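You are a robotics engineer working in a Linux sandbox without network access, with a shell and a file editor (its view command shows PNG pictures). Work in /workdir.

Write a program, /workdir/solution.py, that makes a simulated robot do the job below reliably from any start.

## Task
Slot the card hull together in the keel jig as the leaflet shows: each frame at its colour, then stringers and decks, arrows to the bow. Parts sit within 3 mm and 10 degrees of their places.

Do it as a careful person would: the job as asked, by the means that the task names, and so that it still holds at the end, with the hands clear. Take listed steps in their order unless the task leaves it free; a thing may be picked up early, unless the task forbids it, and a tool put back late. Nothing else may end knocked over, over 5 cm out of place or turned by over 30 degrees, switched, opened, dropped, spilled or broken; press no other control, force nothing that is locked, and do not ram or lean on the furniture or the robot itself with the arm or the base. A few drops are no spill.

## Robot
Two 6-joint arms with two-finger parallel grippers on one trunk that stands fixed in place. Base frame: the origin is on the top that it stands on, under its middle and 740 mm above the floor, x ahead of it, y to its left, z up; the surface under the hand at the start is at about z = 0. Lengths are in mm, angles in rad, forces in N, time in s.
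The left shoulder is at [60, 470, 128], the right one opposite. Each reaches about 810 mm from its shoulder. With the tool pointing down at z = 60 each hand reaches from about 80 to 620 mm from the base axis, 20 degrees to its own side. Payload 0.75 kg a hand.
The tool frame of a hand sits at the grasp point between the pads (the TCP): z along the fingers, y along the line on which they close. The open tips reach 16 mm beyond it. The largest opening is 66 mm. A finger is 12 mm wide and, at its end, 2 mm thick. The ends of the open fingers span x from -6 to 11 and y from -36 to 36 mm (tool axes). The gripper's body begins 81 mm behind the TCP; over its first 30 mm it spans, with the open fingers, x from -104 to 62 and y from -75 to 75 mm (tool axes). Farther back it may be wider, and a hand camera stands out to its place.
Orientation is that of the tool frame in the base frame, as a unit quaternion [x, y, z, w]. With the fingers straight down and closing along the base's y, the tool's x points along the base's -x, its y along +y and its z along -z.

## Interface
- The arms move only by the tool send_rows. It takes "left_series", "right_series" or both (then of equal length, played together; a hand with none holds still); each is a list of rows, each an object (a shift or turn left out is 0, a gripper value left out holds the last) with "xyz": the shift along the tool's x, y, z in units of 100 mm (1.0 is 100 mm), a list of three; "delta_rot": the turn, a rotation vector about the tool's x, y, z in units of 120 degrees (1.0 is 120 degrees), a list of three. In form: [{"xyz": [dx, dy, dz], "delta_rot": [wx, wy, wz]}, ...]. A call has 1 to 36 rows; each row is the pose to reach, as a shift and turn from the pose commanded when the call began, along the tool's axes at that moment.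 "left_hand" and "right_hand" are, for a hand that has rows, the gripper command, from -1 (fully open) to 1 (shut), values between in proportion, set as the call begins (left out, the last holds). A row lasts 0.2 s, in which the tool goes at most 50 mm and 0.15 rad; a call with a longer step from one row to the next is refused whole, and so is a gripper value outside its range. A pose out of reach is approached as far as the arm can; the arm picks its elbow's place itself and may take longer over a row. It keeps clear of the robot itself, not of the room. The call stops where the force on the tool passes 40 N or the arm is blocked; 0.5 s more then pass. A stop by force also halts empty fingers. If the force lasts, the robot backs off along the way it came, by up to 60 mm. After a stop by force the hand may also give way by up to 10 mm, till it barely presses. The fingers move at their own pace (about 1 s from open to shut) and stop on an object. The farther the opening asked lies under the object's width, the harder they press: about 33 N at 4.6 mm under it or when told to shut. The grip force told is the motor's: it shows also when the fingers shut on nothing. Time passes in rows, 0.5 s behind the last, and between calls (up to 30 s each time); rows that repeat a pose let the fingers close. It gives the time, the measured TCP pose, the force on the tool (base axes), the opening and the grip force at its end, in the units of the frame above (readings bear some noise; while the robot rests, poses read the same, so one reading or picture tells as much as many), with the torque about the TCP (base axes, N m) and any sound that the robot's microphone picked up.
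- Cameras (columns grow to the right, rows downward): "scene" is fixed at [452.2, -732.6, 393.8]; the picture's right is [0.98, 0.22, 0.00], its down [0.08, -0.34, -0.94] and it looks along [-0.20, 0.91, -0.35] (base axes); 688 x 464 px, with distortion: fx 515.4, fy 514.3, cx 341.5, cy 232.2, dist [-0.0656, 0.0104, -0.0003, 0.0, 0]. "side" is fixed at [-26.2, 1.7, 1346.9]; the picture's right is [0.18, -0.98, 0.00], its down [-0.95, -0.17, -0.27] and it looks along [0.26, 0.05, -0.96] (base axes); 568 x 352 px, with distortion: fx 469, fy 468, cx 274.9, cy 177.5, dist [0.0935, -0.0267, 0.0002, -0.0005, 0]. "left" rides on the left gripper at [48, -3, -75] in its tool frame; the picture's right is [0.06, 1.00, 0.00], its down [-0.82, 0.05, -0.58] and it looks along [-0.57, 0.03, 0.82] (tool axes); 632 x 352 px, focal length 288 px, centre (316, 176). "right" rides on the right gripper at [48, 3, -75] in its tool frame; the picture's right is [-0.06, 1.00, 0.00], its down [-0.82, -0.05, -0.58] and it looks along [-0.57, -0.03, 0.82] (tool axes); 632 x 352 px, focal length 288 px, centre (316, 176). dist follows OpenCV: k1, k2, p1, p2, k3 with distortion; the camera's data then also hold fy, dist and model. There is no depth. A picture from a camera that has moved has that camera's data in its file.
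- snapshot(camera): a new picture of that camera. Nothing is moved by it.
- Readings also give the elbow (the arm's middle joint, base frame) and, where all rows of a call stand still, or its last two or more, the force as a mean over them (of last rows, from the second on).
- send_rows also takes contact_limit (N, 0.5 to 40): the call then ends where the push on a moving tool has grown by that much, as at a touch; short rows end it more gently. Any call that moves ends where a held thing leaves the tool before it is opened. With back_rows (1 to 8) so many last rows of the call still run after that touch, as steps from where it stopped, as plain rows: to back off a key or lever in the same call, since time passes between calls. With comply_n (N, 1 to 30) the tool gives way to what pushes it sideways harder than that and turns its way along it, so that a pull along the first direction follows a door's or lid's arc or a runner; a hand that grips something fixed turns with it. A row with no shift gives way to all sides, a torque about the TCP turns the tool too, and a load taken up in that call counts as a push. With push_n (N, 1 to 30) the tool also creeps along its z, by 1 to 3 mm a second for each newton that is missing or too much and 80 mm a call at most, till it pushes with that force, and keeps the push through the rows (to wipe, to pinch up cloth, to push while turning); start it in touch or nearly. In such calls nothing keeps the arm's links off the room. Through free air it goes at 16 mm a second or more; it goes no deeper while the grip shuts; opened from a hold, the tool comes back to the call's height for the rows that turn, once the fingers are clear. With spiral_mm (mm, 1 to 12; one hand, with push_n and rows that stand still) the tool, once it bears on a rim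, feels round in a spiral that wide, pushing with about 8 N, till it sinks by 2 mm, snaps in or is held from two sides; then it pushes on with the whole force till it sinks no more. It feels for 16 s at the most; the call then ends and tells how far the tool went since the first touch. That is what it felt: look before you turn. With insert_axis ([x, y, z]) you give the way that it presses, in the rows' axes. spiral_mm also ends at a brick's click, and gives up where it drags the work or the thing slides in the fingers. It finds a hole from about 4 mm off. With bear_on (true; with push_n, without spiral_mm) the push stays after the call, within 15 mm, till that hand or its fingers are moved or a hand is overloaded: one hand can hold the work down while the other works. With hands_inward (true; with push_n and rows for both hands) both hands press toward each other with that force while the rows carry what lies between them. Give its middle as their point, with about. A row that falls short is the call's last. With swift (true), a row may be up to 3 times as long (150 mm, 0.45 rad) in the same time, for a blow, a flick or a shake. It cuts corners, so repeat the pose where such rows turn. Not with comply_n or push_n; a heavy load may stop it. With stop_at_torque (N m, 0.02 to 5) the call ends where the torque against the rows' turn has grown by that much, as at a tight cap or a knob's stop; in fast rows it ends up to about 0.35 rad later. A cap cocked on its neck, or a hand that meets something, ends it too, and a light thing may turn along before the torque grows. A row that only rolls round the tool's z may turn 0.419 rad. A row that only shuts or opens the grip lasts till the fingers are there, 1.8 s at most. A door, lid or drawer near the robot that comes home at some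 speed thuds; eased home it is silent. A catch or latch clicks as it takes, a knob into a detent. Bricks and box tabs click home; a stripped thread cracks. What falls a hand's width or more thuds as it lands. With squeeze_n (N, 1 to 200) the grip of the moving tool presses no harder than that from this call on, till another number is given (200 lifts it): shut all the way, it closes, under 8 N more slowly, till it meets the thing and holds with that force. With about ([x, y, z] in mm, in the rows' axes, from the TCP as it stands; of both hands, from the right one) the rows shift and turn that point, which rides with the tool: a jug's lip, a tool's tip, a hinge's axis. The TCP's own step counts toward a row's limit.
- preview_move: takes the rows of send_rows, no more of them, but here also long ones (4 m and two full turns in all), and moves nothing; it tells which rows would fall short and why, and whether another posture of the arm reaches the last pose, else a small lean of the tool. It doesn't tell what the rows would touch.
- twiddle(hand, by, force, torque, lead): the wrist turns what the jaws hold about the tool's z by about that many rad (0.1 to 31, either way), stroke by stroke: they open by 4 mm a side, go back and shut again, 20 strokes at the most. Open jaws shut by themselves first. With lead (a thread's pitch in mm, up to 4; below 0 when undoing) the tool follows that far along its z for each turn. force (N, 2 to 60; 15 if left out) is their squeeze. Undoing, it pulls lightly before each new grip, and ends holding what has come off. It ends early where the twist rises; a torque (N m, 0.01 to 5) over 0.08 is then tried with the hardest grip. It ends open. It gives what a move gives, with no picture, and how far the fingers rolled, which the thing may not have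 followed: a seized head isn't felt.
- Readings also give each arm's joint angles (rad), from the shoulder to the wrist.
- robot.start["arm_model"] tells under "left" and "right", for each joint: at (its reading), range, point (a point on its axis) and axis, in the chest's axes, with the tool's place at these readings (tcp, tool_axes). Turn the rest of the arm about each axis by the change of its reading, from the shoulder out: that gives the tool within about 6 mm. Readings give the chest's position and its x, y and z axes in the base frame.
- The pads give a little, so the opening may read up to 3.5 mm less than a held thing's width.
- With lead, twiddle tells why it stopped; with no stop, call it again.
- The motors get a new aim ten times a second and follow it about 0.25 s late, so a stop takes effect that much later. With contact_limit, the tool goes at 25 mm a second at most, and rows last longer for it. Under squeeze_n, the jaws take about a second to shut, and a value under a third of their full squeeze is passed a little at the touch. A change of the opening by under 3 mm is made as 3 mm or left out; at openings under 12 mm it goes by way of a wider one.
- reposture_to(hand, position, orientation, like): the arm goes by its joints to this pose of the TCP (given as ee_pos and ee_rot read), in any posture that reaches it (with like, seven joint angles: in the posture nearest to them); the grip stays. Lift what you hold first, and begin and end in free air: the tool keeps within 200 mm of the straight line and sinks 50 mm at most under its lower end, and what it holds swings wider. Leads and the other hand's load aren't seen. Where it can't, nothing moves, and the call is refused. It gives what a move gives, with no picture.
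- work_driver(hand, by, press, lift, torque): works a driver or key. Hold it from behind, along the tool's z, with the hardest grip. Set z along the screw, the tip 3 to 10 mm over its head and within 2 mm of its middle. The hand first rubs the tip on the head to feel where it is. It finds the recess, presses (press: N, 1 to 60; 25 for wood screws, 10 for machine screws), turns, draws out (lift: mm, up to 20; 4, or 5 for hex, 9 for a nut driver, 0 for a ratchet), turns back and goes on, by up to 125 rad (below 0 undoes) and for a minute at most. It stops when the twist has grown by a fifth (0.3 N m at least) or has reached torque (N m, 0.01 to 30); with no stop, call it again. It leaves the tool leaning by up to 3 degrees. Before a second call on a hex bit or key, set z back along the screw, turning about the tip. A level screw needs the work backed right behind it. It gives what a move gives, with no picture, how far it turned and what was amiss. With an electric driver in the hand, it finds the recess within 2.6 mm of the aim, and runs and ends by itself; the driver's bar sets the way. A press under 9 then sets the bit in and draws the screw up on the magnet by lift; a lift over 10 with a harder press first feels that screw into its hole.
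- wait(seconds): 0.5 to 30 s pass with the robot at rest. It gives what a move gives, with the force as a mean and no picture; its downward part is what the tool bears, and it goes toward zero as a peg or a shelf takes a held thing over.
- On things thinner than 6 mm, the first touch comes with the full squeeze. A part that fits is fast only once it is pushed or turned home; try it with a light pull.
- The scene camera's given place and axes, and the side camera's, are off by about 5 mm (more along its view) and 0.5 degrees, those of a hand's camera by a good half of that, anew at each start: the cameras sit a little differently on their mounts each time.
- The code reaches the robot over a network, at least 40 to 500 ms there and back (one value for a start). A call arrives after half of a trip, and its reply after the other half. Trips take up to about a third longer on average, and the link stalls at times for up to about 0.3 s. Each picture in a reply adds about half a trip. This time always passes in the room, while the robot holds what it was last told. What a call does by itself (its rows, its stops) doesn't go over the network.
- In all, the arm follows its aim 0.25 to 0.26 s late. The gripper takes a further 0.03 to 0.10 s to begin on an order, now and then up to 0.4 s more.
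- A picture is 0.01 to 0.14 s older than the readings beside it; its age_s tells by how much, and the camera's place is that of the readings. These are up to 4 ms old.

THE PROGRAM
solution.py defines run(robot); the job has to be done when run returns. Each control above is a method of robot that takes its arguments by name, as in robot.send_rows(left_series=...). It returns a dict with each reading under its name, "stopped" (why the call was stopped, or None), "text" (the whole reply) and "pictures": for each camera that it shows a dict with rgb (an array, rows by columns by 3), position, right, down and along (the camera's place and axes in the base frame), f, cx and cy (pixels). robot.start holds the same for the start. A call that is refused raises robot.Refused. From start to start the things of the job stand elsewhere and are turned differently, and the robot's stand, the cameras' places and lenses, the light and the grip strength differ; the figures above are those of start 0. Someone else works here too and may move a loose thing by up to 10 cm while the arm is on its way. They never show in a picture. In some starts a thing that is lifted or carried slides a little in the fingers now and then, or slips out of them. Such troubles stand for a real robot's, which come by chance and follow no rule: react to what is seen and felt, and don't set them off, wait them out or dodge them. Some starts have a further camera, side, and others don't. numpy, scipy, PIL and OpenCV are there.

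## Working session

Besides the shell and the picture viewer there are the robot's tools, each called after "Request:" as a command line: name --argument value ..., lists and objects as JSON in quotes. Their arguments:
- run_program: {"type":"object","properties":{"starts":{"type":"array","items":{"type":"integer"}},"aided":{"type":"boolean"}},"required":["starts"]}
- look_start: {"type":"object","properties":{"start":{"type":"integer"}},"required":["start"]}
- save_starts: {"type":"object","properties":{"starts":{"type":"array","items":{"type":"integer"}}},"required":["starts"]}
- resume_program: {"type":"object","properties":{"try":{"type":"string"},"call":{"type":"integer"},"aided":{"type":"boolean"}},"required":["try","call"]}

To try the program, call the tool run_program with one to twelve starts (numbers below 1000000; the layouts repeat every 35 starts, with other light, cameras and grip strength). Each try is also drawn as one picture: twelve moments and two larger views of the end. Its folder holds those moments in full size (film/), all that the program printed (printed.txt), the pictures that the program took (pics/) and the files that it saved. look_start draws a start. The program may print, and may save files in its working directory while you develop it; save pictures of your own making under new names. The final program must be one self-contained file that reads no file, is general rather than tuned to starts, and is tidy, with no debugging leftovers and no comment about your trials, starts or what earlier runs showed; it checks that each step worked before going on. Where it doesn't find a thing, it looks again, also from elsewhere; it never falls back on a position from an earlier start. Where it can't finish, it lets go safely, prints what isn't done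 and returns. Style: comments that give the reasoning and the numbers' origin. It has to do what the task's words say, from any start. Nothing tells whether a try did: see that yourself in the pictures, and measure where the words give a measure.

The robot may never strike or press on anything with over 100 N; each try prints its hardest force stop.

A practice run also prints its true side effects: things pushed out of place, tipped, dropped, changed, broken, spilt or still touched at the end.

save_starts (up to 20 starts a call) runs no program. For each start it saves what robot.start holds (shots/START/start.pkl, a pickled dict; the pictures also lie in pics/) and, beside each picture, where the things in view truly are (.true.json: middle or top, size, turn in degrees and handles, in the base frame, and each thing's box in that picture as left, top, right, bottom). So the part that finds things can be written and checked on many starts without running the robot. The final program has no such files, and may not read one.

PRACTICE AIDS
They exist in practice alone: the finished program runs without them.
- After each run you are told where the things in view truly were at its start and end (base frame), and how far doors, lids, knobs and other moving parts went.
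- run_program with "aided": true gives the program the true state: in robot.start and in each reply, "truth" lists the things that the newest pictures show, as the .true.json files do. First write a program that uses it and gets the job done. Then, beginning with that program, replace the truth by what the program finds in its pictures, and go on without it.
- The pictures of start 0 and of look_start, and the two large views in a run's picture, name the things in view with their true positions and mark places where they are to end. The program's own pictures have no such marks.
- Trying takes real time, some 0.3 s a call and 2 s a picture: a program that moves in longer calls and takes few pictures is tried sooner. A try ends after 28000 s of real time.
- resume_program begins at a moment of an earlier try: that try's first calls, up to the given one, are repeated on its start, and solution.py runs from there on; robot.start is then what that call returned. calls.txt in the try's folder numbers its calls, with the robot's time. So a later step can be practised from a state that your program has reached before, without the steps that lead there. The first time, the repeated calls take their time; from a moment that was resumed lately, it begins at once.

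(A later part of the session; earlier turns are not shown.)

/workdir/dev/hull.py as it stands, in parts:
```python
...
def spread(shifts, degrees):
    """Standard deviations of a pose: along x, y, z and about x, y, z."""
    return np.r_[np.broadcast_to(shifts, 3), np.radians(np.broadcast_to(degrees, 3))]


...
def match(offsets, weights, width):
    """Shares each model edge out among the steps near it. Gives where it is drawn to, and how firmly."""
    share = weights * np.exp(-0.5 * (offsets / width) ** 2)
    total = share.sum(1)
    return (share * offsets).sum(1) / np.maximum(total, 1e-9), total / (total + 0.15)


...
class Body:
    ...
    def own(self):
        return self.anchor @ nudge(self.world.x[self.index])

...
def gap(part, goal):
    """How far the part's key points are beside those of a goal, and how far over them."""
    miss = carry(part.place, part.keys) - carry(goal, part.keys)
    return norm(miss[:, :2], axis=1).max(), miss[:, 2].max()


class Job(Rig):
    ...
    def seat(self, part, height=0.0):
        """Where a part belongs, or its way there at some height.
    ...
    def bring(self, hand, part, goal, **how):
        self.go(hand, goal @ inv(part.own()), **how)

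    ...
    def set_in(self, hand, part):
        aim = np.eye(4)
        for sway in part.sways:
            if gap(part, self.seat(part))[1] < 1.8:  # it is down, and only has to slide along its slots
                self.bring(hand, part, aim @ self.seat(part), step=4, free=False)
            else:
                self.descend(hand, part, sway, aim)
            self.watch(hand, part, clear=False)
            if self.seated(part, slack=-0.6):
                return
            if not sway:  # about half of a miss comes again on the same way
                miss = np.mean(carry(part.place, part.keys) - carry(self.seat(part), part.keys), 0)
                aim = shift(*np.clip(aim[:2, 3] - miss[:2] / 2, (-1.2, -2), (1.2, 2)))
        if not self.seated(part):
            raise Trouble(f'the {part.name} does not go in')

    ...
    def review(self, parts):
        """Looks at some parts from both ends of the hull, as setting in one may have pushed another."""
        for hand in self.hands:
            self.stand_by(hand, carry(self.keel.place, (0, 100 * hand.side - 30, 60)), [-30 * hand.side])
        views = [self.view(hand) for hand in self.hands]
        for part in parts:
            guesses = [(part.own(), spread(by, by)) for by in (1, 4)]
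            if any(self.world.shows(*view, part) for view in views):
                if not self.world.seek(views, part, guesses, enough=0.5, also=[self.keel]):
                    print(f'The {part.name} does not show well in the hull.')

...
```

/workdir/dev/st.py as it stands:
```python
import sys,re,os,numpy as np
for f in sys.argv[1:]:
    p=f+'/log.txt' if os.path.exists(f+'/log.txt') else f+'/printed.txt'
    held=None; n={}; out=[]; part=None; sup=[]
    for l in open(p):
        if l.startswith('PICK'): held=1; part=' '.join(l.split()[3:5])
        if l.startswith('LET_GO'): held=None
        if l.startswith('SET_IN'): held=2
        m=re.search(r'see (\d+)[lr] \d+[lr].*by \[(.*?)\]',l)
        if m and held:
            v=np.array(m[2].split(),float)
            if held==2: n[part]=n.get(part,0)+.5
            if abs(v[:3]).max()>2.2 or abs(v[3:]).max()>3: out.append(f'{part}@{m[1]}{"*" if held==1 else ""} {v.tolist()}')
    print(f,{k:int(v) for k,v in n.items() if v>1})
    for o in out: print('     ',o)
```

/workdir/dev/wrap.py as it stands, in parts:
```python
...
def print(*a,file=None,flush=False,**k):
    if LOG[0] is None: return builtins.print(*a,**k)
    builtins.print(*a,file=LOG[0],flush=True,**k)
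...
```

Request:
run_program --starts '[25,27,30,0,23,26]'

```text
start 25: the program ran to its end; ended at 873 s after 579 calls; force stops 0; side effects: none; picture: runs/018_start25/film.png
truly, at the start (base frame, mm): keel middle [523.0, 25.0, 36.0], turned -90.0 degrees; red frame middle [385.0, -20.0, 31.0], turned -90.0 degrees; orange frame middle [385.0, 140.0, 31.0], turned -90.0 degrees; yellow frame middle [385.0, -100.0, 31.0], turned -90.0 degrees; green frame middle [385.0, 60.0, 31.0], turned -90.0 degrees; teal frame middle [385.0, 180.0, 31.0], turned -90.0 degrees; blue frame middle [385.0, -140.0, 31.0], turned -90.0 degrees; purple frame middle [385.0, 100.0, 31.0], turned -90.0 degrees; pink frame middle [385.0, -60.0, 31.0], turned -90.0 degrees; black frame middle [385.0, 20.0, 31.0], turned -90.0 degrees; stringer middle [459.0, 20.0, 14.0], turned -90.0 degrees; stringer middle [491.0, 20.0, 14.0], turned -90.0 degrees; bow deck middle [365.0, -282.0, 10.0], turned -57.0 degrees; fore deck middle [492.0, 364.0, 10.0], turned -139.0 degrees; middle deck middle [196.0, -296.0, 10.0], turned -13.0 degrees; stern deck middle [251.0, 322.0, 10.0], turned 64.0 degrees
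truly, at the end (base frame, mm): keel middle [267.0, 25.0, 44.0], turned -90.0 degrees; red frame middle [267.0, 170.0, 41.0], turned -90.0 degrees; orange frame middle [267.0, 129.0, 41.0], turned -90.0 degrees; yellow frame middle [267.0, 86.0, 41.0], turned -89.0 degrees; green frame middle [267.0, 44.0, 41.0], turned -89.0 degrees; teal frame middle [267.0, 3.0, 41.0], turned -90.0 degrees; blue frame middle [267.0, -39.0, 41.0], turned -90.0 degrees; purple frame middle [267.0, -81.0, 41.0], turned -90.0 degrees; pink frame middle [267.0, -124.0, 41.0], turned -89.0 degrees; black frame middle [267.0, -165.0, 41.0], turned -90.0 degrees; stringer middle [289.0, -19.0, 58.0], turned -90.0 degrees; stringer middle [245.0, -20.0, 58.0], turned -90.0 degrees; bow deck middle [266.0, 181.0, 76.0], turned -90.0 degrees; fore deck middle [267.0, 65.0, 76.0], turned -90.0 degrees; middle deck middle [267.0, -39.0, 76.0], turned -90.0 degrees; stern deck middle [267.0, -133.0, 76.0], turned -90.0 degrees
The hull is built.
real 1543 cpu 89 sim 872.7

start 27: the program ran to its end; ended at 909 s after 633 calls; force stops 0; side effects: none; picture: runs/018_start27/film.png
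truly, at the start (base frame, mm): keel middle [523.0, 25.0, 36.0], turned -90.0 degrees; red frame middle [385.0, -20.0, 31.0], turned -90.0 degrees; orange frame middle [385.0, 140.0, 31.0], turned -90.0 degrees; yellow frame middle [385.0, -100.0, 31.0], turned -90.0 degrees; green frame middle [385.0, 60.0, 31.0], turned -90.0 degrees; teal frame middle [385.0, 180.0, 31.0], turned -90.0 degrees; blue frame middle [385.0, -140.0, 31.0], turned -90.0 degrees; purple frame middle [385.0, 100.0, 31.0], turned -90.0 degrees; pink frame middle [385.0, -60.0, 31.0], turned -90.0 degrees; black frame middle [385.0, 20.0, 31.0], turned -90.0 degrees; stringer middle [459.0, 20.0, 14.0], turned -90.0 degrees; stringer middle [491.0, 20.0, 14.0], turned -90.0 degrees; bow deck middle [369.0, -236.0, 10.0], turned -142.0 degrees; fore deck middle [425.0, 283.0, 10.0], turned -179.0 degrees; middle deck middle [170.0, -114.0, 10.0], turned 53.0 degrees; stern deck middle [171.0, 329.0, 10.0], turned 64.0 degrees
truly, at the end (base frame, mm): keel middle [267.0, 26.0, 44.0], turned -90.0 degrees; red frame middle [267.0, 171.0, 41.0], turned -90.0 degrees; orange frame middle [267.0, 129.0, 41.0], turned -89.0 degrees; yellow frame middle [267.0, 87.0, 41.0], turned -90.0 degrees; green frame middle [267.0, 45.0, 41.0], turned -90.0 degrees; teal frame middle [267.0, 3.0, 41.0], turned -90.0 degrees; blue frame middle [267.0, -39.0, 41.0], turned -90.0 degrees; pink frame middle [267.0, -123.0, 41.0], turned -90.0 degrees; black frame middle [267.0, -165.0, 41.0], turned -90.0 degrees; stringer middle [289.0, -18.0, 58.0], turned -90.0 degrees; stringer middle [245.0, -18.0, 58.0], turned -90.0 degrees; bow deck middle [267.0, 181.0, 76.0], turned -90.0 degrees; fore deck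 middle [267.0, 66.0, 76.0], turned -90.0 degrees; middle deck middle [267.0, -39.0, 76.0], turned -90.0 degrees; stern deck middle [267.0, -133.0, 76.0], turned -90.0 degrees; gun platform middle [250.0, -430.0, 16.0], turned -90.0 degrees
The hull is built.
real 1660 cpu 89 sim 908.9

start 30: the program ran to its end; ended at 1100 s after 591 calls; force stops 0; side effects: none; picture: runs/018_start30/film.png
truly, at the start (base frame, mm): keel middle [473.0, 75.0, 36.0], turned -90.0 degrees; red frame middle [335.0, 30.0, 31.0], turned -90.0 degrees; orange frame middle [335.0, 190.0, 31.0], turned -90.0 degrees; yellow frame middle [335.0, -50.0, 31.0], turned -90.0 degrees; green frame middle [335.0, 110.0, 31.0], turned -90.0 degrees; teal frame middle [335.0, 230.0, 31.0], turned -90.0 degrees; blue frame middle [335.0, -90.0, 31.0], turned -90.0 degrees; purple frame middle [335.0, 150.0, 31.0], turned -90.0 degrees; pink frame middle [335.0, -10.0, 31.0], turned -90.0 degrees; black frame middle [335.0, 70.0, 31.0], turned -90.0 degrees; stringer middle [409.0, 70.0, 14.0], turned -90.0 degrees; stringer middle [455.0, 77.0, 14.0], turned -90.0 degrees; bow deck middle [472.0, -245.0, 10.0], turned 167.0 degrees; fore deck middle [333.0, 458.0, 10.0], turned -111.0 degrees; middle deck middle [240.0, -221.0, 10.0], turned -99.0 degrees; stern deck middle [79.0, 268.0, 10.0], turned 103.0 degrees
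truly, at the end (base frame, mm): keel middle [217.0, 75.0, 44.0], turned -90.0 degrees; red frame middle [217.0, 219.0, 41.0], turned -90.0 degrees; orange frame middle [217.0, 177.0, 41.0], turned -90.0 degrees; yellow frame middle [217.0, 135.0, 41.0], turned -90.0 degrees; green frame middle [217.0, 93.0, 41.0], turned -90.0 degrees; teal frame middle [217.0, 51.0, 41.0], turned -90.0 degrees; blue frame middle [217.0, 9.0, 41.0], turned -90.0 degrees; purple frame middle [217.0, -33.0, 41.0], turned -90.0 degrees; pink frame middle [217.0, -74.0, 41.0], turned -90.0 degrees; black frame middle [217.0, -116.0, 41.0], turned -90.0 degrees; stringer middle [239.0, 31.0, 58.0], turned -90.0 degrees; stringer middle [195.0, 30.0, 58.0], turned -90.0 degrees; bow deck middle [216.0, 230.0, 76.0], turned -90.0 degrees; fore deck middle [217.0, 115.0, 76.0], turned -90.0 degrees; middle deck middle [217.0, 9.0, 76.0], turned -90.0 degrees; stern deck middle [217.0, -85.0, 76.0], turned -90.0 degrees
The hull is built.
real 1762 cpu 85 sim 1100.2

start 0: the program ran to its end; ended at 991 s after 630 calls; force stops 0; side effects: none; picture: runs/018_start0/film.png
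truly, at the start (base frame, mm): keel middle [523.0, 75.0, 36.0], turned -90.0 degrees; red frame middle [385.0, 30.0, 31.0], turned -90.0 degrees; orange frame middle [385.0, 190.0, 31.0], turned -90.0 degrees; yellow frame middle [385.0, -50.0, 31.0], turned -90.0 degrees; green frame middle [385.0, 110.0, 31.0], turned -90.0 degrees; teal frame middle [385.0, 230.0, 31.0], turned -90.0 degrees; blue frame middle [385.0, -90.0, 31.0], turned -90.0 degrees; purple frame middle [385.0, 150.0, 31.0], turned -90.0 degrees; pink frame middle [385.0, -10.0, 31.0], turned -90.0 degrees; black frame middle [385.0, 70.0, 31.0], turned -90.0 degrees; stringer middle [459.0, 70.0, 14.0], turned -90.0 degrees; stringer middle [491.0, 63.0, 14.0], turned -90.0 degrees; bow deck middle [378.0, -201.0, 10.0], turned -116.0 degrees; fore deck middle [395.0, 367.0, 10.0], turned 103.0 degrees; middle deck middle [161.0, -228.0, 10.0], turned 58.0 degrees; stern deck middle [110.0, 288.0, 10.0], turned 93.0 degrees
truly, at the end (base frame, mm): keel middle [267.0, 75.0, 44.0], turned -90.0 degrees; red frame middle [267.0, 220.0, 41.0], turned -90.0 degrees; orange frame middle [267.0, 178.0, 41.0], turned -90.0 degrees; yellow frame middle [267.0, 136.0, 41.0], turned -87.0 degrees; green frame middle [267.0, 94.0, 41.0], turned -86.0 degrees; teal frame middle [267.0, 52.0, 41.0], turned -86.0 degrees; blue frame middle [267.0, 10.0, 41.0], turned -86.0 degrees; purple frame middle [267.0, -32.0, 41.0], turned -87.0 degrees; pink frame middle [267.0, -74.0, 41.0], turned -88.0 degrees; black frame middle [267.0, -115.0, 41.0], turned -90.0 degrees; stringer middle [289.0, 33.0, 58.0], turned -90.0 degrees; stringer middle [245.0, 32.0, 58.0], turned -90.0 degrees; bow deck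 middle [267.0, 232.0, 76.0], turned -90.0 degrees; fore deck middle [267.0, 115.0, 76.0], turned -90.0 degrees; middle deck middle [267.0, 11.0, 76.0], turned -90.0 degrees; stern deck middle [267.0, -83.0, 76.0], turned -90.0 degrees
Not in place: yellow frame.
real 1720 cpu 96 sim 991.3

start 23: the program ran to its end; ended at 822 s after 555 calls; force stops 0; side effects: none; picture: runs/018_start23/film.png
truly, at the start (base frame, mm): keel middle [523.0, 75.0, 36.0], turned -90.0 degrees; red frame middle [385.0, 30.0, 31.0], turned -90.0 degrees; orange frame middle [385.0, 190.0, 31.0], turned -90.0 degrees; yellow frame middle [385.0, -50.0, 31.0], turned -90.0 degrees; green frame middle [385.0, 110.0, 31.0], turned -90.0 degrees; teal frame middle [385.0, 230.0, 31.0], turned -90.0 degrees; blue frame middle [385.0, -90.0, 31.0], turned -90.0 degrees; purple frame middle [385.0, 150.0, 31.0], turned -90.0 degrees; pink frame middle [385.0, -10.0, 31.0], turned -90.0 degrees; black frame middle [385.0, 70.0, 31.0], turned -90.0 degrees; stringer middle [459.0, 70.0, 14.0], turned -90.0 degrees; stringer middle [491.0, 70.0, 14.0], turned -90.0 degrees; bow deck middle [372.0, -227.0, 10.0], turned 79.0 degrees; fore deck middle [359.0, 332.0, 10.0], turned 105.0 degrees; middle deck middle [134.0, -202.0, 10.0], turned -93.0 degrees; stern deck middle [157.0, 261.0, 10.0], turned -85.0 degrees
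truly, at the end (base frame, mm): keel middle [267.0, 75.0, 44.0], turned -90.0 degrees; red frame middle [267.0, 220.0, 41.0], turned -90.0 degrees; orange frame middle [267.0, 178.0, 41.0], turned -90.0 degrees; yellow frame middle [267.0, 136.0, 41.0], turned -89.0 degrees; green frame middle [267.0, 94.0, 41.0], turned -88.0 degrees; teal frame middle [267.0, 52.0, 41.0], turned -90.0 degrees; blue frame middle [267.0, 10.0, 41.0], turned -90.0 degrees; purple frame middle [267.0, -32.0, 41.0], turned -89.0 degrees; pink frame middle [267.0, -74.0, 41.0], turned -89.0 degrees; black frame middle [267.0, -116.0, 41.0], turned -90.0 degrees; stringer middle [289.0, 31.0, 58.0], turned -90.0 degrees; stringer middle [245.0, 31.0, 58.0], turned -90.0 degrees; bow deck middle [267.0, 230.0, 76.0], turned -90.0 degrees; fore deck middle [267.0, 115.0, 76.0], turned -90.0 degrees; middle deck middle [267.0, 9.0, 76.0], turned -90.0 degrees; stern deck middle [267.0, -84.0, 76.0], turned -90.0 degrees
The hull is built.
real 1438 cpu 74 sim 821.8

start 26: the program ran to its end; ended at 723 s after 528 calls; force stops 0; side effects: none; picture: runs/018_start26/film.png
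truly, at the start (base frame, mm): keel middle [473.0, 125.0, 36.0], turned -90.0 degrees; red frame middle [335.0, 80.0, 31.0], turned -90.0 degrees; orange frame middle [335.0, 240.0, 31.0], turned -90.0 degrees; yellow frame middle [335.0, 0.0, 31.0], turned -90.0 degrees; green frame middle [335.0, 160.0, 31.0], turned -90.0 degrees; teal frame middle [335.0, 280.0, 31.0], turned -90.0 degrees; blue frame middle [335.0, -40.0, 31.0], turned -90.0 degrees; purple frame middle [335.0, 200.0, 31.0], turned -90.0 degrees; pink frame middle [335.0, 40.0, 31.0], turned -90.0 degrees; black frame middle [335.0, 120.0, 31.0], turned -90.0 degrees; stringer middle [409.0, 120.0, 14.0], turned -90.0 degrees; stringer middle [441.0, 120.0, 14.0], turned -90.0 degrees; bow deck middle [431.0, -179.0, 10.0], turned 148.0 degrees; fore deck middle [341.0, 413.0, 10.0], turned -173.0 degrees; middle deck middle [78.0, -128.0, 10.0], turned 125.0 degrees; stern deck middle [21.0, 216.0, 10.0], turned 110.0 degrees
truly, at the end (base frame, mm): keel middle [217.0, 125.0, 44.0], turned -90.0 degrees; red frame middle [217.0, 270.0, 41.0], turned -90.0 degrees; orange frame middle [217.0, 228.0, 41.0], turned -89.0 degrees; yellow frame middle [217.0, 186.0, 41.0], turned -90.0 degrees; green frame middle [217.0, 144.0, 41.0], turned -90.0 degrees; teal frame middle [217.0, 102.0, 41.0], turned -90.0 degrees; blue frame middle [217.0, 60.0, 41.0], turned -90.0 degrees; purple frame middle [217.0, 18.0, 41.0], turned -91.0 degrees; pink frame middle [217.0, -24.0, 41.0], turned -91.0 degrees; black frame middle [217.0, -66.0, 41.0], turned -90.0 degrees; stringer middle [239.0, 82.0, 58.0], turned -90.0 degrees; stringer middle [195.0, 82.0, 58.0], turned -90.0 degrees; bow deck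 middle [217.0, 281.0, 76.0], turned -90.0 degrees; fore deck middle [217.0, 165.0, 76.0], turned -90.0 degrees; middle deck middle [217.0, 60.0, 76.0], turned -90.0 degrees; stern deck middle [217.0, -34.0, 76.0], turned -90.0 degrees
The hull is built.
real 1345 cpu 65 sim 723.3
```

```bash
cd /workdir; ls runs/018_start0; python3 dev/st.py runs/018_*; awk '/FIT_IN.*far stringer/{f=1} /FIT_IN.*bow deck/{exit} f{print}' runs/018_start0/log.txt | awk '/ see /{last=$0; n++; next} {if(n){print last " (" n ")"; n=0}; print}' | cut -c1-250
```

```text
calls.txt
ck
film
film.png
log.pkl
log.txt
ov
pics
printed.txt
solution.py
runs/018_start0 {'keel grasp': 2, 'red frame': 3, 'yellow frame': 2, 'far stringer': 11, 'near stringer': 6, 'bow deck': 3, 'fore deck': 3}
      far stringer@137* [0.0, -0.1, 3.8, 2.1, 0.1, -0.0]
      far stringer@137* [0.0, -0.4, 2.6, 1.6, 0.1, 0.0]
      far stringer@137* [0.0, 0.4, 2.6, 2.1, 0.0, -0.0]
      near stringer@171 [-0.3, 1.1, -4.0, 4.4, 0.2, -0.4]
      near stringer@171 [-0.6, 0.7, 6.5, -1.0, -0.1, -0.6]
      near stringer@171 [-0.6, 0.5, 7.1, -0.7, -0.1, -0.5]
      near stringer@171 [-0.6, 0.6, 7.4, -0.6, -0.1, -0.6]
      near stringer@171 [-0.6, 0.3, 6.5, -1.1, -0.1, -0.6]
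      near stringer@171 [-0.5, -1.7, 6.0, -2.2, -0.2, -0.5]
      near stringer@171 [-0.5, -0.6, 6.5, -1.1, -0.1, -0.5]
      near stringer@171 [-0.5, -1.5, 5.6, -2.0, -0.1, -0.5]
      near stringer@171 [-0.3, -1.0, 4.7, -3.0, -0.2, -0.5]
      near stringer@171 [-0.6, 1.0, 6.2, -2.5, -0.2, -0.6]
      near stringer@171 [-0.3, -1.4, 4.1, -3.0, -0.1, -0.5]
      near stringer@171 [-0.7, 0.2, 6.4, -2.2, -0.1, -0.5]
      bow deck@189* [0.1, 2.8, -0.6, 0.8, -0.2, -0.0]
runs/018_start23 {'orange frame': 2, 'far stringer': 6, 'stern deck': 2}
runs/018_start25 {'far stringer': 6, 'near stringer': 6, 'middle deck': 3, 'stern deck': 2}
      purple frame@95* [-3.4, -0.5, -2.2, -0.5, 3.7, -0.3]
      far stringer@129* [0.8, -0.4, 7.0, -0.6, 0.2, 0.7]
      far stringer@129* [0.8, -0.3, 7.1, -0.6, 0.2, 0.7]
      far stringer@129* [0.6, -0.1, 4.2, 1.6, 0.1, 0.6]
      far stringer@129* [0.5, -0.1, 6.9, -1.1, 0.1, 0.6]
      near stringer@143 [0.2, -2.3, 0.6, 0.5, -0.0, 0.2]
      near stringer@143 [0.1, 2.3, 0.3, -0.2, -0.2, 0.1]
      stern deck@213* [-0.1, -0.4, -3.3, 2.9, -0.1, 0.1]
runs/018_start26 {'orange frame': 2, 'bow deck': 2}
runs/018_start27 {'far stringer': 2, 'near stringer': 2, 'bow deck': 4, 'fore deck': 2, 'middle deck': 3, 'stern deck': 4}
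      far stringer@158* [-0.0, 2.7, 2.3, 0.5, -0.1, -0.2]
      far stringer@158* [-0.2, 2.5, 7.5, 1.0, -0.1, -0.2]
      far stringer@158* [-0.2, -0.0, 7.6, 0.9, -0.0, -0.1]
      far stringer@158* [-0.2, 1.5, 8.4, 0.5, -0.1, -0.1]
      far stringer@158* [-0.1, -0.7, 2.7, 0.3, -0.0, -0.1]
      bow deck@186* [0.0, -3.0, -0.8, -0.4, 0.1, -0.2]
      middle deck@226* [-0.1, -0.3, -3.9, 0.4, 0.1, -0.2]
      middle deck@230 [-0.3, -0.9, 2.4, -0.7, 1.2, -0.0]
runs/018_start30 {'far stringer': 1, 'middle deck': 5}
      far stringer@129* [-0.1, 2.4, 0.6, -0.3, 0.3, -0.2]
FIT_IN [c341] far stringer
   518.4 c342 l 11 to [-27.7  61.1 119.3] miss [ 0.1  0.1 -1.3  0.1  0.  -0.1] open 65.7 grip 0.0 F [-8. 11. -3.]
      see 133l 0.69/802 0.1s (0.0 0.0) | far 0.81/154 by [-0.2  0.   0.   0.  -0.1  0. ] at [73.8  0.   6. ] 0.0 (2)
      ->  at [73.8  0.   6. ] 0.0
   521.0 c344 r  6 to [-189.6 -210.5  156.6] miss [-0.6  0.6  0.9  0.  -0.1 -0.2] open 65.9 grip 0.0 F [ 3. 14.  2.]
PICK [c344] left far stringer  grasp [ 0. 42.  8.] z [0.0, 0.0, -1.0]
   526.4 c345 l 23 to [ 73.8  45.3 114.8] miss [ 1.2 -0.7 -0.5  0.1 -0.1 -0. ] open 65.7 grip 0.1 F [-18.  16.  -4.]
      see 134l 0.68/729 0.1s (0.5 0.0) | far 0.80/85 by [ 0.2 -0.2 -0.  -0.  -0.2 -0.1] at [74.  -0.2  6. ] -0.1 (1)
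   528.9 c347 l  6 to [73.9 45.2 54.8] miss [-1.3  1.5 -2.4  0.5  0.3  0.2] open 14.9 grip 0.1 F [ 3. -2.  6.]
      see 135l 0.71/412 0.1s (0.6 0.1) | far 0.81/107 by [ 0.  -0.2  0.  -0.1  0.   0.1] at [74.  -0.3  6. ] -0.0 (1)
   530.8 c349 l  4 to [73.9 45.  29.7] miss [-1.4  0.5 -1.5  0.2  0.3  0.2] open 14.9 grip 0.1 F [ 2. -3.  6.]
      see 136l 0.70/431 0.1s (0.3 0.1) (1)
   532.4 c351 l  2 to [73.9 44.9 29.7] miss [-0.5  0.4 -1.8  0.2  0.2 -0.2] open 14.9 grip 0.1 F [-13.  12.  -0.]
   534.3 c352 l  6 to [73.4 45.3 28. ] miss [ 0.3  0.1  0.1 -0.  -0.  -0. ] open 2.7 grip 33.2 F [ 2. -3. -0.]
   536.2 c353 l  5 to [73.7 45.4 53.1] miss [ 1.1 -0.2  0.2 -0.   0.  -0. ] open 2.7 grip 32.9 F [ 0.  1. -7.]
   538.3 c354 l  7 to [ 74.8  45.3 124.8] miss [-1.   0.7  1.6 -0.1 -0.4 -0.2] open 2.7 grip 32.7 F [-0. -1. -8.]
   540.8 c355 l  9 to [-96.1   7.4 121. ] miss [-0.7  0.7 -1.   0.1  0.2  0. ] open 2.7 grip 33.1 F [ 10. -16.   1.]
   541.7 c356 r  1 to [-189.6 -210.5  156.6] miss [-1.7  0.3  1.8  0.3  0.1  0.1] open 65.9 grip 0.0 F [ -4. -12.  -2.]
      see 137r 138l 0.64/499 0.67/443 0.3s (1.0 0.1) (0.3 0.1) | hull [-0.1  0.7 -0.2 -0. ] | far 0.30/93 0.77/102 by [-0.   0.8  0.5  1.4 -0.1 -0. ] off [ -1.3 -13.3  49.    1.3   0.4   0. ] (12)
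      ->  off [-1.4  1.  47.9  0.   0.5  0.1]
SET_IN [c358] left far stringer
   548.0 c359 l  6 to [-96.    8.3  93.4] miss [-0.5 -0.2 -1.3 -0.   0.1  0.1] open 2.7 grip 33.1 F [ 0. -3.  7.]
      see 139r 140l 0.62/500 0.68/467 0.3s (0.3 0.0) (0.2 0.0) | hull [-0.   0.7 -0.1 -0. ] | far 0.75/75 0.75/93 by [-0.1 -0.1  0.4 -0.1  0.1 -0.1] off [-1.1  0.7 19.9 -0.2  0.2  0. ] (1)
      ->  off [-1.1  0.7 19.9 -0.2  0.2  0. ]
   550.9 c362 l  5 to [-96.    8.4  77.1] miss [-0.6  0.  -0.9 -0.   0.  -0. ] open 2.7 grip 32.7 F [ 1. -2.  6.]
   552.3 c363 l  3 to [-96.    8.4  70.1] miss [ 1.5 -0.3  0.5 -0.3 -0.2  0.1] open 2.7 grip 32.9 F [-0.  1.  7.]
      see 141r 142l 0.62/560 0.67/459 0.3s (0.2 0.0) (0.2 0.1) | hull [-0.1  0.7 -0.1  1.5] | far 0.77/50 0.78/105 by [-0.   0.7  1.4  1.1 -0.  -0.1] off [ 0.6  1.8  0.7  0.7 -1.7  0. ] (1)
      ->  off [ 0.6  1.8  0.7  0.7 -1.7  0. ]
   555.5 c366 l  5 to [-94.9   7.1  90.2] miss [-0.2 -0.6  0.6 -0.1 -0.2 -0.1] open 2.7 grip 32.9 F [-0. -1. -9.]
      see 143r 144l 0.62/512 0.69/451 0.3s (0.1 0.0) (0.2 0.1) | hull [-0.1  0.8 -0.1 -0.2] | far 0.76/78 0.72/93 by [-0.  -0.7 -0.7 -0.5  0.2  0.1] off [ 0.4 -1.  20.6 -0.8  1.7 -0.1] (1)
      ->  off [ 0.4 -1.  20.6 -0.8  1.7 -0.1]
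   558.9 c369 l  5 to [-96.5   7.7  76. ] miss [ 1.3  0.8 -0.8  0.2  0.2 -0.1] open 2.7 grip 33.0 F [ 1. -2.  6.]
   560.2 c370 l  3 to [-96.5   7.7  69. ] miss [ 1.7  0.6  1.8  0.  -0.2 -0.1] open 2.7 grip 33.4 F [ 3. -3. 10.]
      see 145r 146l 0.62/580 0.69/452 0.2s (0.1 0.0) (0.1 0.0) | hull [-0.1  0.7 -0.1  0.7] | far 0.55/49 0.78/108 by [-0.1  0.7  0.9  0.7 -0.1 -0.2] off [ 0.5  1.8  0.9  0.5 -1.2 -0.2] (1)
      ->  off [ 0.5  1.8  0.9  0.5 -1.2 -0.2]
   563.3 c373 l  5 to [-96.    6.3  90.2] miss [ 0.7 -0.7  0.8 -0.1 -0.2 -0. ] open 2.7 grip 33.4 F [-0. -1. -9.]
      see 147r 148l 0.63/523 0.69/439 0.2s (0.1 0.0) (0.3 0.1) | hull [-0.   0.8 -0.1 -0.1] | far 0.75/71 0.76/95 by [ 0.  -0.8 -1.1 -0.5  0.1  0.1] off [ 0.5 -2.5 21.  -0.9  0.8  0.2] (1)
      ->  off [ 0.5 -2.5 21.  -0.9  0.8  0.2]
   565.6 c376 l  2 to [-96.6   6.9  92. ] miss [ 1.3 -1.2  0.7 -0.1  0.   0.1] open 2.7 grip 33.1 F [-2.  4. -0.]
   567.9 c377 l  6 to [-96.7   6.9  76. ] miss [ 0.   0.6 -0.8  0.4  0.2 -0.1] open 2.7 grip 32.7 F [ 1. -2.  6.]
   569.2 c378 l  3 to [-96.7   6.9  69. ] miss [ 0.5  0.   2.1  0.  -0.2 -0.1] open 2.7 grip 32.8 F [ 2. -1. 10.]
      see 149r 150l 0.61/575 0.69/421 0.2s (0.1 0.0) (0.3 0.1) | hull [-0.1  0.7 -0.1 -0. ] | far 0.73/50 0.78/108 by [-0.1  0.7  0.9  0.8 -0.  -0.2] off [-0.1  0.5  1.2  0.7 -0.2 -0.2] (1)
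      ->  off [-0.1  0.5  1.2  0.7 -0.2 -0.2]
   572.4 c381 l  5 to [-96.6   6.2  90.4] miss [-0.2 -1.1  0.5  0.   0.1 -0.2] open 2.7 grip 32.7 F [-0.  1. -9.]
      see 151r 152l 0.62/490 0.70/434 0.2s (0.0 0.0) (0.2 0.1) | hull [-0.1  0.7 -0.  -0.1] | far 0.55/88 0.77/106 by [ 0.1  1.5  0.2 -0.2  0.2  0.1] off [ -1.1 -16.7  22.1  -0.3   0.3  -0.1] (12)
      ->  off [-1.  -3.2 19.9 -1.3  0.2 -0. ]
   578.3 c384 l  5 to [-96.6   6.7  77.4] miss [-0.6  0.  -1.1  0.   0.  -0.1] open 2.7 grip 33.1 F [ 1. -2.  6.]
   579.5 c385 l  3 to [-96.6   6.7  70.4] miss [ 0.5 -0.3  1.3 -0.2 -0.4 -0.1] open 2.7 grip 33.5 F [ 2. -2.  8.]
      see 153r 154l 0.62/572 0.69/420 0.2s (0.1 0.0) (0.1 0.0) | hull [-0.1  0.7 -0.   0.2] | far 0.70/51 0.80/101 by [ 0.1  0.6  2.   1.2 -0.  -0. ] off [-0.2 -0.6  1.3  0.9 -0.7 -0.1] (1)
      ->  off [-0.2 -0.6  1.3  0.9 -0.7 -0.1]
   582.7 c388 l  5 to [-96.4   6.5  90.3] miss [ 0.8 -1.   0.4 -0.1 -0.4 -0.2] open 2.7 grip 33.1 F [-0.  0. -8.]
      see 155r 156l 0.62/499 0.69/439 0.2s (0.0 0.0) (0.4 0.0) | hull [-0.1  0.7 -0.  -0.1] | far 0.72/79 0.72/112 by [-0.  -0.4 -1.2 -0.8  0.1  0. ] off [ 0.2 -2.9 20.6 -1.2  0.2 -0.1] (1)
      ->  off [ 0.2 -2.9 20.6 -1.2  0.2 -0.1]
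   586.0 c391 l  5 to [-96.7   6.7  76.4] miss [-0.5  0.3 -1.3  0.1 -0.1 -0.1] open 2.7 grip 33.1 F [ 1. -1.  5.]
   587.3 c392 l  3 to [-96.6   6.7  69.4] miss [ 1.4 -0.3  1.8 -0.2 -0.3 -0.1] open 2.7 grip 33.2 F [ 2. -2. 10.]
      see 157r 158l 0.61/573 0.68/422 0.2s (0.0 0.0) (0.3 0.0) | hull [-0.1  0.6 -0.   0.7] | far 0.58/53 0.79/105 by [-0.   0.4  1.7  1.  -0.1 -0.2] off [ 0.1 -0.5  1.9  0.7 -1.2 -0.2] (1)
      ->  off [ 0.1 -0.5  1.9  0.7 -1.2 -0.2]
   590.4 c395 l  5 to [-96.    6.8  89.5] miss [ 0.7 -0.7  0.2 -0.2 -0.1 -0.2] open 2.7 grip 32.9 F [ 0. -3. -7.]
      see 159r 160l 0.62/512 0.68/443 0.2s (0.1 0.0) (0.3 0.1) | hull [-0.   0.7 -0.  -0. ] | far 0.74/81 0.73/111 by [ 0.  -0.6 -1.6 -0.9  0.1  0.1] off [ 0.3 -2.3 19.8 -1.2  0.8 -0. ] (1)
      ->  off [ 0.3 -2.3 19.8 -1.2  0.8 -0. ]
   593.8 c398 l  5 to [-96.6   7.1  76.2] miss [-0.2  0.4 -1.6 -0.1 -0.1  0. ] open 2.7 grip 32.7 F [ 1. -2.  5.]
   595.0 c399 l  3 to [-96.6   7.1  69.2] miss [ 1.4  0.4  1.7 -0.4 -0.4 -0.3] open 2.7 grip 33.0 F [-4.  8.  6.]
      see 161r 162l 0.62/577 0.69/445 0.2s (0.1 0.0) (0.3 0.1) | hull [-0.   0.7 -0.   0.9] | far 0.64/51 0.74/105 by [-0.1  0.5 -0.3 -0.  -0.1 -0.2] off [ 0.1  0.4 -0.2 -0.4 -1.4 -0.4] (1)
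      ->  off [ 0.1  0.4 -0.2 -0.4 -1.4 -0.4]
LET_GO [c401] left far stringer keel
   597.8 c402 l  6 to [-95.2   8.9  70.7] miss [-0.2 -1.2 -2.   0.3  0.2 -0.1] open 15.8 grip 0.1 F [-1.  1. -4.]
   599.2 c403 l  3 to [-95.5   7.6  83.6] miss [ 0.9 -1.   0.3  0.1  0.   0.1] open 15.8 grip 0.1 F [-1.  0. -8.]
   600.7 c404 l  4 to [-94.6   6.6 124.8] miss [ 0.5 -1.1  0.7 -0.  -0.1 -0.1] open 15.8 grip 0.1 F [ 2. -3. -7.]
      see 163r 164l 0.62/573 0.66/433 0.2s (0.1 0.0) (0.2 0.1) | hull [-0.1  0.7 -0.   2. ] | far 0.75/51 0.74/93 by [ 0.8  0.3 -0.6  0.2 -0.1  0.3] off [ 0.9  0.8 -0.8 -0.2 -1.5 -0.1] (1)
FIT_IN [c406] near stringer
   606.9 c407 l 22 to [  4.3  61.1 119.3] miss [-0.9  1.3  0.1  0.2 -0.   0.1] open 65.9 grip 0.0 F [ 10. -12.  -0.]
      see 165l 0.71/790 0.1s (0.1 0.0) | near 0.83/147 by [-0.1  0.9  0.   0.   0.1  0.3] at [105.9  -7.1   6. ] 0.3 (5)
      ->  at [105.9  -7.1   6. ] 0.3
PICK [c408] left near stringer  grasp [ 0. 42.  8.] z [0.0, -0.34, -0.94]
   610.8 c409 l 12 to [105.7  37.2 115. ] miss [-0.3  1.1 -1.9 -0.2 -0.1  0.2] open 65.9 grip 0.2 F [-18.  12.  -3.]
      see 166l 0.72/549 0.1s (1.2 0.3) | near 0.81/70 by [-0.   0.1 -0.   0.1 -0.1  0.1] at [105.9  -7.    6. ] 0.4 (1)
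   613.3 c411 l  6 to [105.6  37.3  55.1] miss [-0.3  0.5 -2.2  0.1  0.1 -0.1] open 15.3 grip 0.2 F [ 3. -1.  6.]
      see 167l 0.73/392 0.1s (0.4 0.1) | near 0.79/103 by [-0.  -0.   0.1  0.  -0.1 -0.1] at [105.8  -7.    6.1] 0.3 (1)
   615.1 c413 l  4 to [105.6  37.2  30.2] miss [-1.7  1.9 -2.6  0.4  0.3 -0. ] open 15.3 grip 0.2 F [-4.  3.  4.]
      see 168l 0.75/273 0.1s (0.4 0.1) (1)
   617.3 c415 l  3 to [105.6  37.2  30.3] miss [ 1.2  0.2 -1.1 -0.1 -0.  -0.1] open 15.3 grip 0.1 F [-14.  10.   1.]
   619.2 c416 l  6 to [106.8  37.4  29.2] miss [ 0.4 -0.5  1.1 -0.1 -0.1 -0.3] open 2.7 grip 32.3 F [-0.  0. -0.]
   621.2 c417 l  5 to [107.2  36.9  55.3] miss [ 1.2 -0.6  0.3  0.3 -0.3 -0.1] open 2.7 grip 33.1 F [ 0. -0. -8.]
   623.2 c418 l  6 to [108.4  36.3 125. ] miss [ 0.3 -0.2  1.5 -0.1 -0.2 -0.1] open 2.7 grip 32.7 F [-0. -1. -9.]
   626.5 c419 l 13 to [-138.     6.2  121.9] miss [ 0.6 -1.3  0.6  0.3 -0.1 -0.2] open 2.7 grip 33.4 F [  9. -13.   1.]
   627.6 c420 r  2 to [-232.5 -210.5  157.4] miss [ 2.6 -0.8 -0.4 -0.1 -0.3 -0.1] open 65.9 grip 0.1 F [ 2. 14.  0.]
      see 169r 170l 0.63/350 0.72/581 0.2s (0.2 0.1) (1.3 0.1) | hull [-0.2  0.7 -0.   2.1] | near 0.41/91 0.69/88 by [ 0.6 -1.1 -0.7 -0.1  0.1  0.6] off [ -0.2 -17.8  48.3   0.5  -0.2   0.2] (12)
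      ->  off [-0.4 -0.7 48.8  0.6 -0.3  0.1]
SET_IN [c422] left near stringer
   633.5 c423 l  6 to [-138.     6.3   95. ] miss [-1.2  0.5 -0.3  0.4  0.1  0.3] open 2.7 grip 32.9 F [ 0. -1.  6.]
      see 171r 172l 0.62/456 0.73/387 0.3s (0.4 0.1) (0.4 0.2) | hull [-0.1  0.7 -0.   1.4] | near 0.53/85 0.64/101 by [-0.7  0.2  6.4 -2.2 -0.1 -0.5] off [ -2.7 -15.4  27.1  -1.8   0.6  -0. ] (12)
      ->  off [-2.7  1.3 16.7  4.8  1.5  0.1]
   638.8 c426 l  2 to [-139.3    7.3   95. ] miss [-0.8  0.3  1.2  0.  -0.  -0.2] open 2.7 grip 33.3 F [  7. -13.  -1.]
   641.3 c427 l  6 to [-139.3    7.3   79. ] miss [ 0.6  1.5 -1.7  0.3  0.1  0.1] open 2.7 grip 33.1 F [-0. -3.  6.]
   642.6 c428 l  3 to [-139.3    7.3   72. ] miss [-0.4 -0.   1.4 -0.2  0.   0.1] open 2.7 grip 33.1 F [ 1. -1. 10.]
      see 173r 174l 0.60/466 0.72/318 0.3s (0.2 0.0) (0.5 0.2) | hull [-0.   0.7 -0.  -0.8] | near 0.69/61 0.80/83 by [-0.1  0.3 -0.3 -0.   0.1 -0.1] off [-0.5  0.2  0.5  0.   1.7 -0.1] (1)
      ->  off [-0.5  0.2  0.5  0.   1.7 -0.1]
LET_GO [c430] left near stringer keel
   645.4 c431 l  6 to [-140.6    7.1   74.2] miss [ 0.6  0.4 -1.8  0.1  0.1 -0. ] open 15.8 grip 0.0 F [ 0.  0. -4.]
   646.8 c432 l  3 to [-140.     7.5   87.4] miss [ 1.1 -0.6  1.2  0.  -0.2 -0. ] open 15.8 grip 0.1 F [  0.  -1. -10.]
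   648.3 c433 l  4 to [-138.9    6.9  124.7] miss [ 0.6  0.4  1.7 -0.3 -0.3  0.2] open 15.8 grip 0.1 F [-0. -1. -9.]
      see 175r 176l 0.61/457 0.73/589 0.3s (0.2 0.0) (0.6 0.1) | hull [-0.1  0.7 -0.   0.4] | near 0.70/58 0.79/84 by [-0.2 -0.2  0.1  0.1  0.1  0. ] off [-0.7  0.1  0.6  0.2  1.9 -0. ] (1)
REVIEW [c435] 
   652.1 c436 l 11 to [-212.2  132.5  150. ] miss [ 0.7  0.   0.1  0.1  0.4 -0.2] open 65.9 grip 0.0 F [  2. -11.  -0.]
   653.2 c437 r  2 to [-211.3 -184.5  150.6] miss [-0.8  0.1  1.6  0.4  0.1 -0.2] open 65.9 grip 0.0 F [ -3. -13.  -2.]
      see 177l 178r 0.71/515 0.63/523 0.3s (1.0 0.2) (0.5 0.1) | hull [-0.1  0.5 -0.1  0.1] | far 0.80/53 0.78/66 by [-0.1 -0.1  0.   0.1 -0.6 -0. ] off [ 0.1  0.7 -0.6 -0.3 -0.8 -0.5] (1)
      ->  off [ 0.1  0.7 -0.6 -0.3 -0.8 -0.5]
      see 177l 178r 0.71/517 0.63/522 0.3s (0.1 0.0) (0.1 0.0) | hull [-0.   0.5 -0.1  0.1] | near 0.74/59 0.75/79 by [-0.2  0.2  0.2 -0.1  0.3 -0. ] off [-1.   0.2  0.3 -0.2  2.5 -0. ] (1)
      ->  off [-1.   0.2  0.3 -0.2  2.5 -0. ]
      see 177l 178r 0.71/517 0.63/522 0.2s (0.0 0.0) (0.1 0.0) | hull [-0.   0.5 -0.  -0. ] | red 0.62/37 by [ 0.6  0.   0.5 -0.1 -0.5  0.3] off [ 1.   0.4  0.4  0.4 -1.  -0.1] (1)
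      ->  off [ 1.   0.4  0.4  0.4 -1.  -0.1]
      see 177l 178r 0.71/520 0.63/524 0.3s (0.0 0.0) (0.0 0.0) | hull [-0.   0.5 -0.  -0. ] | orange 0.53/50 by [ 0.2 -0.1 -0.2 -0.1 -0.  -0. ] off [ 0.4 -0.1 -0.2 -0.  -0.2 -0.7] (1)
      ->  off [ 0.4 -0.1 -0.2 -0.  -0.2 -0.7]
      see 177l 178r 0.71/518 0.63/523 0.2s (0.0 0.0) (0.0 0.0) | hull [-0.   0.4 -0.  -0.1] | yellow 0.59/34 by [ 4.3  2.7 -4.2  3.1 -1.5  5.6] off [ 4.5  2.4 -4.7  1.5 -0.9  3.9] (2)
      ->  off [ 4.5  2.4 -4.7  1.5 -0.9  3.9]
      see 177l 178r 0.71/520 0.63/523 0.3s (0.0 0.0) (0.0 0.0) | hull [-0.   0.4 -0.  -0.1] | green 0.67/41 0.57/1 by [ 0.4 -0.5 -0.1 -0.2 -0.1  1.5] off [ 0.7 -0.6 -0.  -0.6 -0.6  2.6] (1)
      ->  off [ 0.7 -0.6 -0.  -0.6 -0.6  2.6]
      see 177l 178r 0.71/518 0.63/523 0.3s (0.0 0.0) (0.0 0.0) | hull [-0.   0.4 -0.  -0.1] | purple 0.71/50 by [ 0.1 -0.1  0.4  0.2  0.2  1.3] off [ 0.1 -0.1  0.3  0.4 -0.4  3.3] (1)
      ->  off [ 0.1 -0.1  0.3  0.4 -0.4  3.3]
      see 177l 178r 0.71/518 0.63/522 0.3s (0.0 0.0) (0.0 0.0) | hull [-0.   0.4 -0.  -0.1] | pink 0.69/47 by [ 0.   0.   0.1  0.  -0.   0.1] off [-0.  -0.2  0.1  0.  -0.1  1.8] (1)
      ->  off [-0.  -0.2  0.1  0.  -0.1  1.8]
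      see 177l 178r 0.71/518 0.63/523 0.3s (0.0 0.0) (0.0 0.0) | hull [-0.   0.4  0.  -0.1] | black 0.71/56 by [ 0.2  0.1 -0.2  0.  -0.  -0.1] off [ 0.3  0.4 -0.6  0.3  0.2 -0.3] (1)
      ->  off [ 0.3  0.4 -0.6  0.3  0.2 -0.3]
```

```bash
cd /workdir; grep -n "^[A-Z]" runs/018_start30/log.txt | awk '{print $1,$2,$3,$4}' | tr '\n' ';' | cut -c1-100; python3 - <<'E'
import re
for f in ('018_start30','018_start26'):
    t=0; last=None; out=[]
    for l in open(f'/workdir/runs/{f}/log.txt'):
        m=re.match(r'\s+(\d+\.\d) c\d+',l)
        if m: t=float(m[1])
        if l.startswith(('FIT_IN','REVIEW','FINISH')): out.append(f"{' '.join(l.split()[2:3]) or l.split()[0]} {t:.0f}")
    print(f,out)
E
awk '/FIT_IN.*near stringer/{f=1} /PICK.*near/{exit} f{print}' runs/018_start30/log.txt | cut -c1-200 | awk '{print}' | grep -o "near 0.*\|->.*" | awk '{print $2,$(NF-3),$(NF-2),$(NF-1),$NF}' | head -40 | tr '\n' ';'; grep -c TROUBLE runs/018_*/log.txt
```

```text
4:FIT_IN [c0] keel ;5:PICK [c0] left keel;19:SET_IN [c15] left keel;28:LET_GO [c23] left keel;33:FIT
018_start30 ['keel 0', 'red 50', 'orange 95', 'yellow 136', 'yellow 180', 'green 230', 'teal 269', 'blue 310', 'purple 358', 'pink 406', 'black 457', 'black 502', 'far 552', 'near 607', 'REVIEW 661', 'bow 668', 'bow 760', 'fore 813', 'middle 872', 'stern 961', 'stern 1024', 'REVIEW 1082', 'FINISH 1092']
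018_start26 ['keel 0', 'red 39', 'orange 74', 'yellow 105', 'green 140', 'teal 168', 'blue 199', 'purple 238', 'pink 275', 'black 304', 'black 331', 'far 367', 'near 400', 'REVIEW 439', 'bow 444', 'bow 501', 'fore 556', 'middle 592', 'stern 660', 'REVIEW 710', 'FINISH 716']
0.18/175 [103.5 -0.1 5.9] -0.0;0.17/179 [103.5 -4. 5.9] 0.0;0.18/169 [103.5 4.1 5.9] 0.0;0.17/183 [103.5 -8.6 5.9] -0.2;0.17/165 [103.5 7.9 5.9] -0.0;0.25/189 [103.6 -11.2 5.9] 0.3;0.24/160 [103.5 12.4 5.9] 0.1;0.56/163 [119.7 1. 6.1] 1.2;0.40/183 [94.9 -1.2 6.2] -0.4;0.49/166 -3.8 6. ] 0.4;0.61/156 [120.1 5.7 5.9] 0.6;0.39/190 [94.9 -5.1 6.2] -0.4;0.40/178 [94.9 3. 6.2] -0.3;0.15/191 [103.6 -15.9 5.9] 0.0;0.24/156 [103.6 16.9 5.9] 0.1;0.48/165 -7.8 6. ] 0.5;0.82/148 6.7 6. ] -0.1;at 6.7 6. ] -0.1;runs/018_start0/log.txt:0
runs/018_start23/log.txt:0
runs/018_start25/log.txt:0
runs/018_start26/log.txt:0
runs/018_start27/log.txt:0
runs/018_start30/log.txt:0
```

View /workdir/runs/018_start27/film.png

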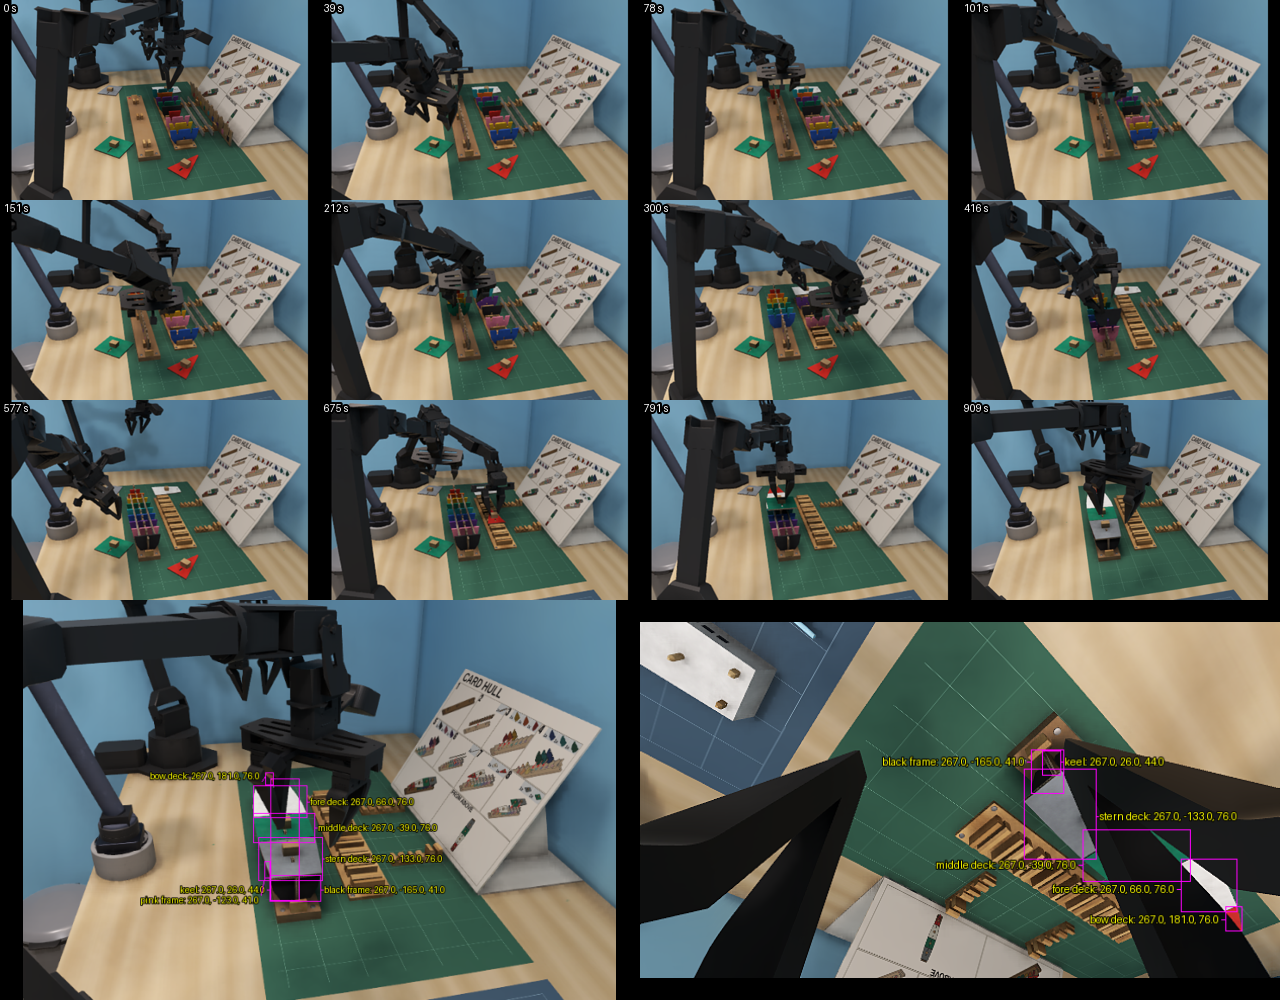

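```bash
cd /workdir; python3 - <<'E'
def sub(f,a,b,n=1):
    p='src/'+f; s=open(p).read(); assert s.count(a)==n,(f,a,s.count(a)); open(p,'w').write(s.replace(a,b))
sub('j_job.py','''            if gap(part, self.seat(part))[1] < 1.8:  # it is down, and only has to slide along its slots
                self.bring(hand, part, aim @ self.seat(part), step=4, free=False)
''','''            if gap(part, self.seat(part))[1] < 3.5:  # it is in its slots, and only has to settle there
                self.bring(hand, part, aim @ self.seat(part, -1.5), step=4, free=False)
''')
sub('j_job.py','''        for part in parts:
            guesses = [(part.own(), spread(by, by)) for by in (1, 4)]
''','''        for part in parts:  # in its slots a part can only turn a little, or rise
            guesses = [(part.own(), doubt) for doubt in (spread(0.7, 2), spread((0.7, 0.7, 5), 3))]
''')
E
./build.sh; cp dev/hull.py solution.py
```

```text
(no output)
```

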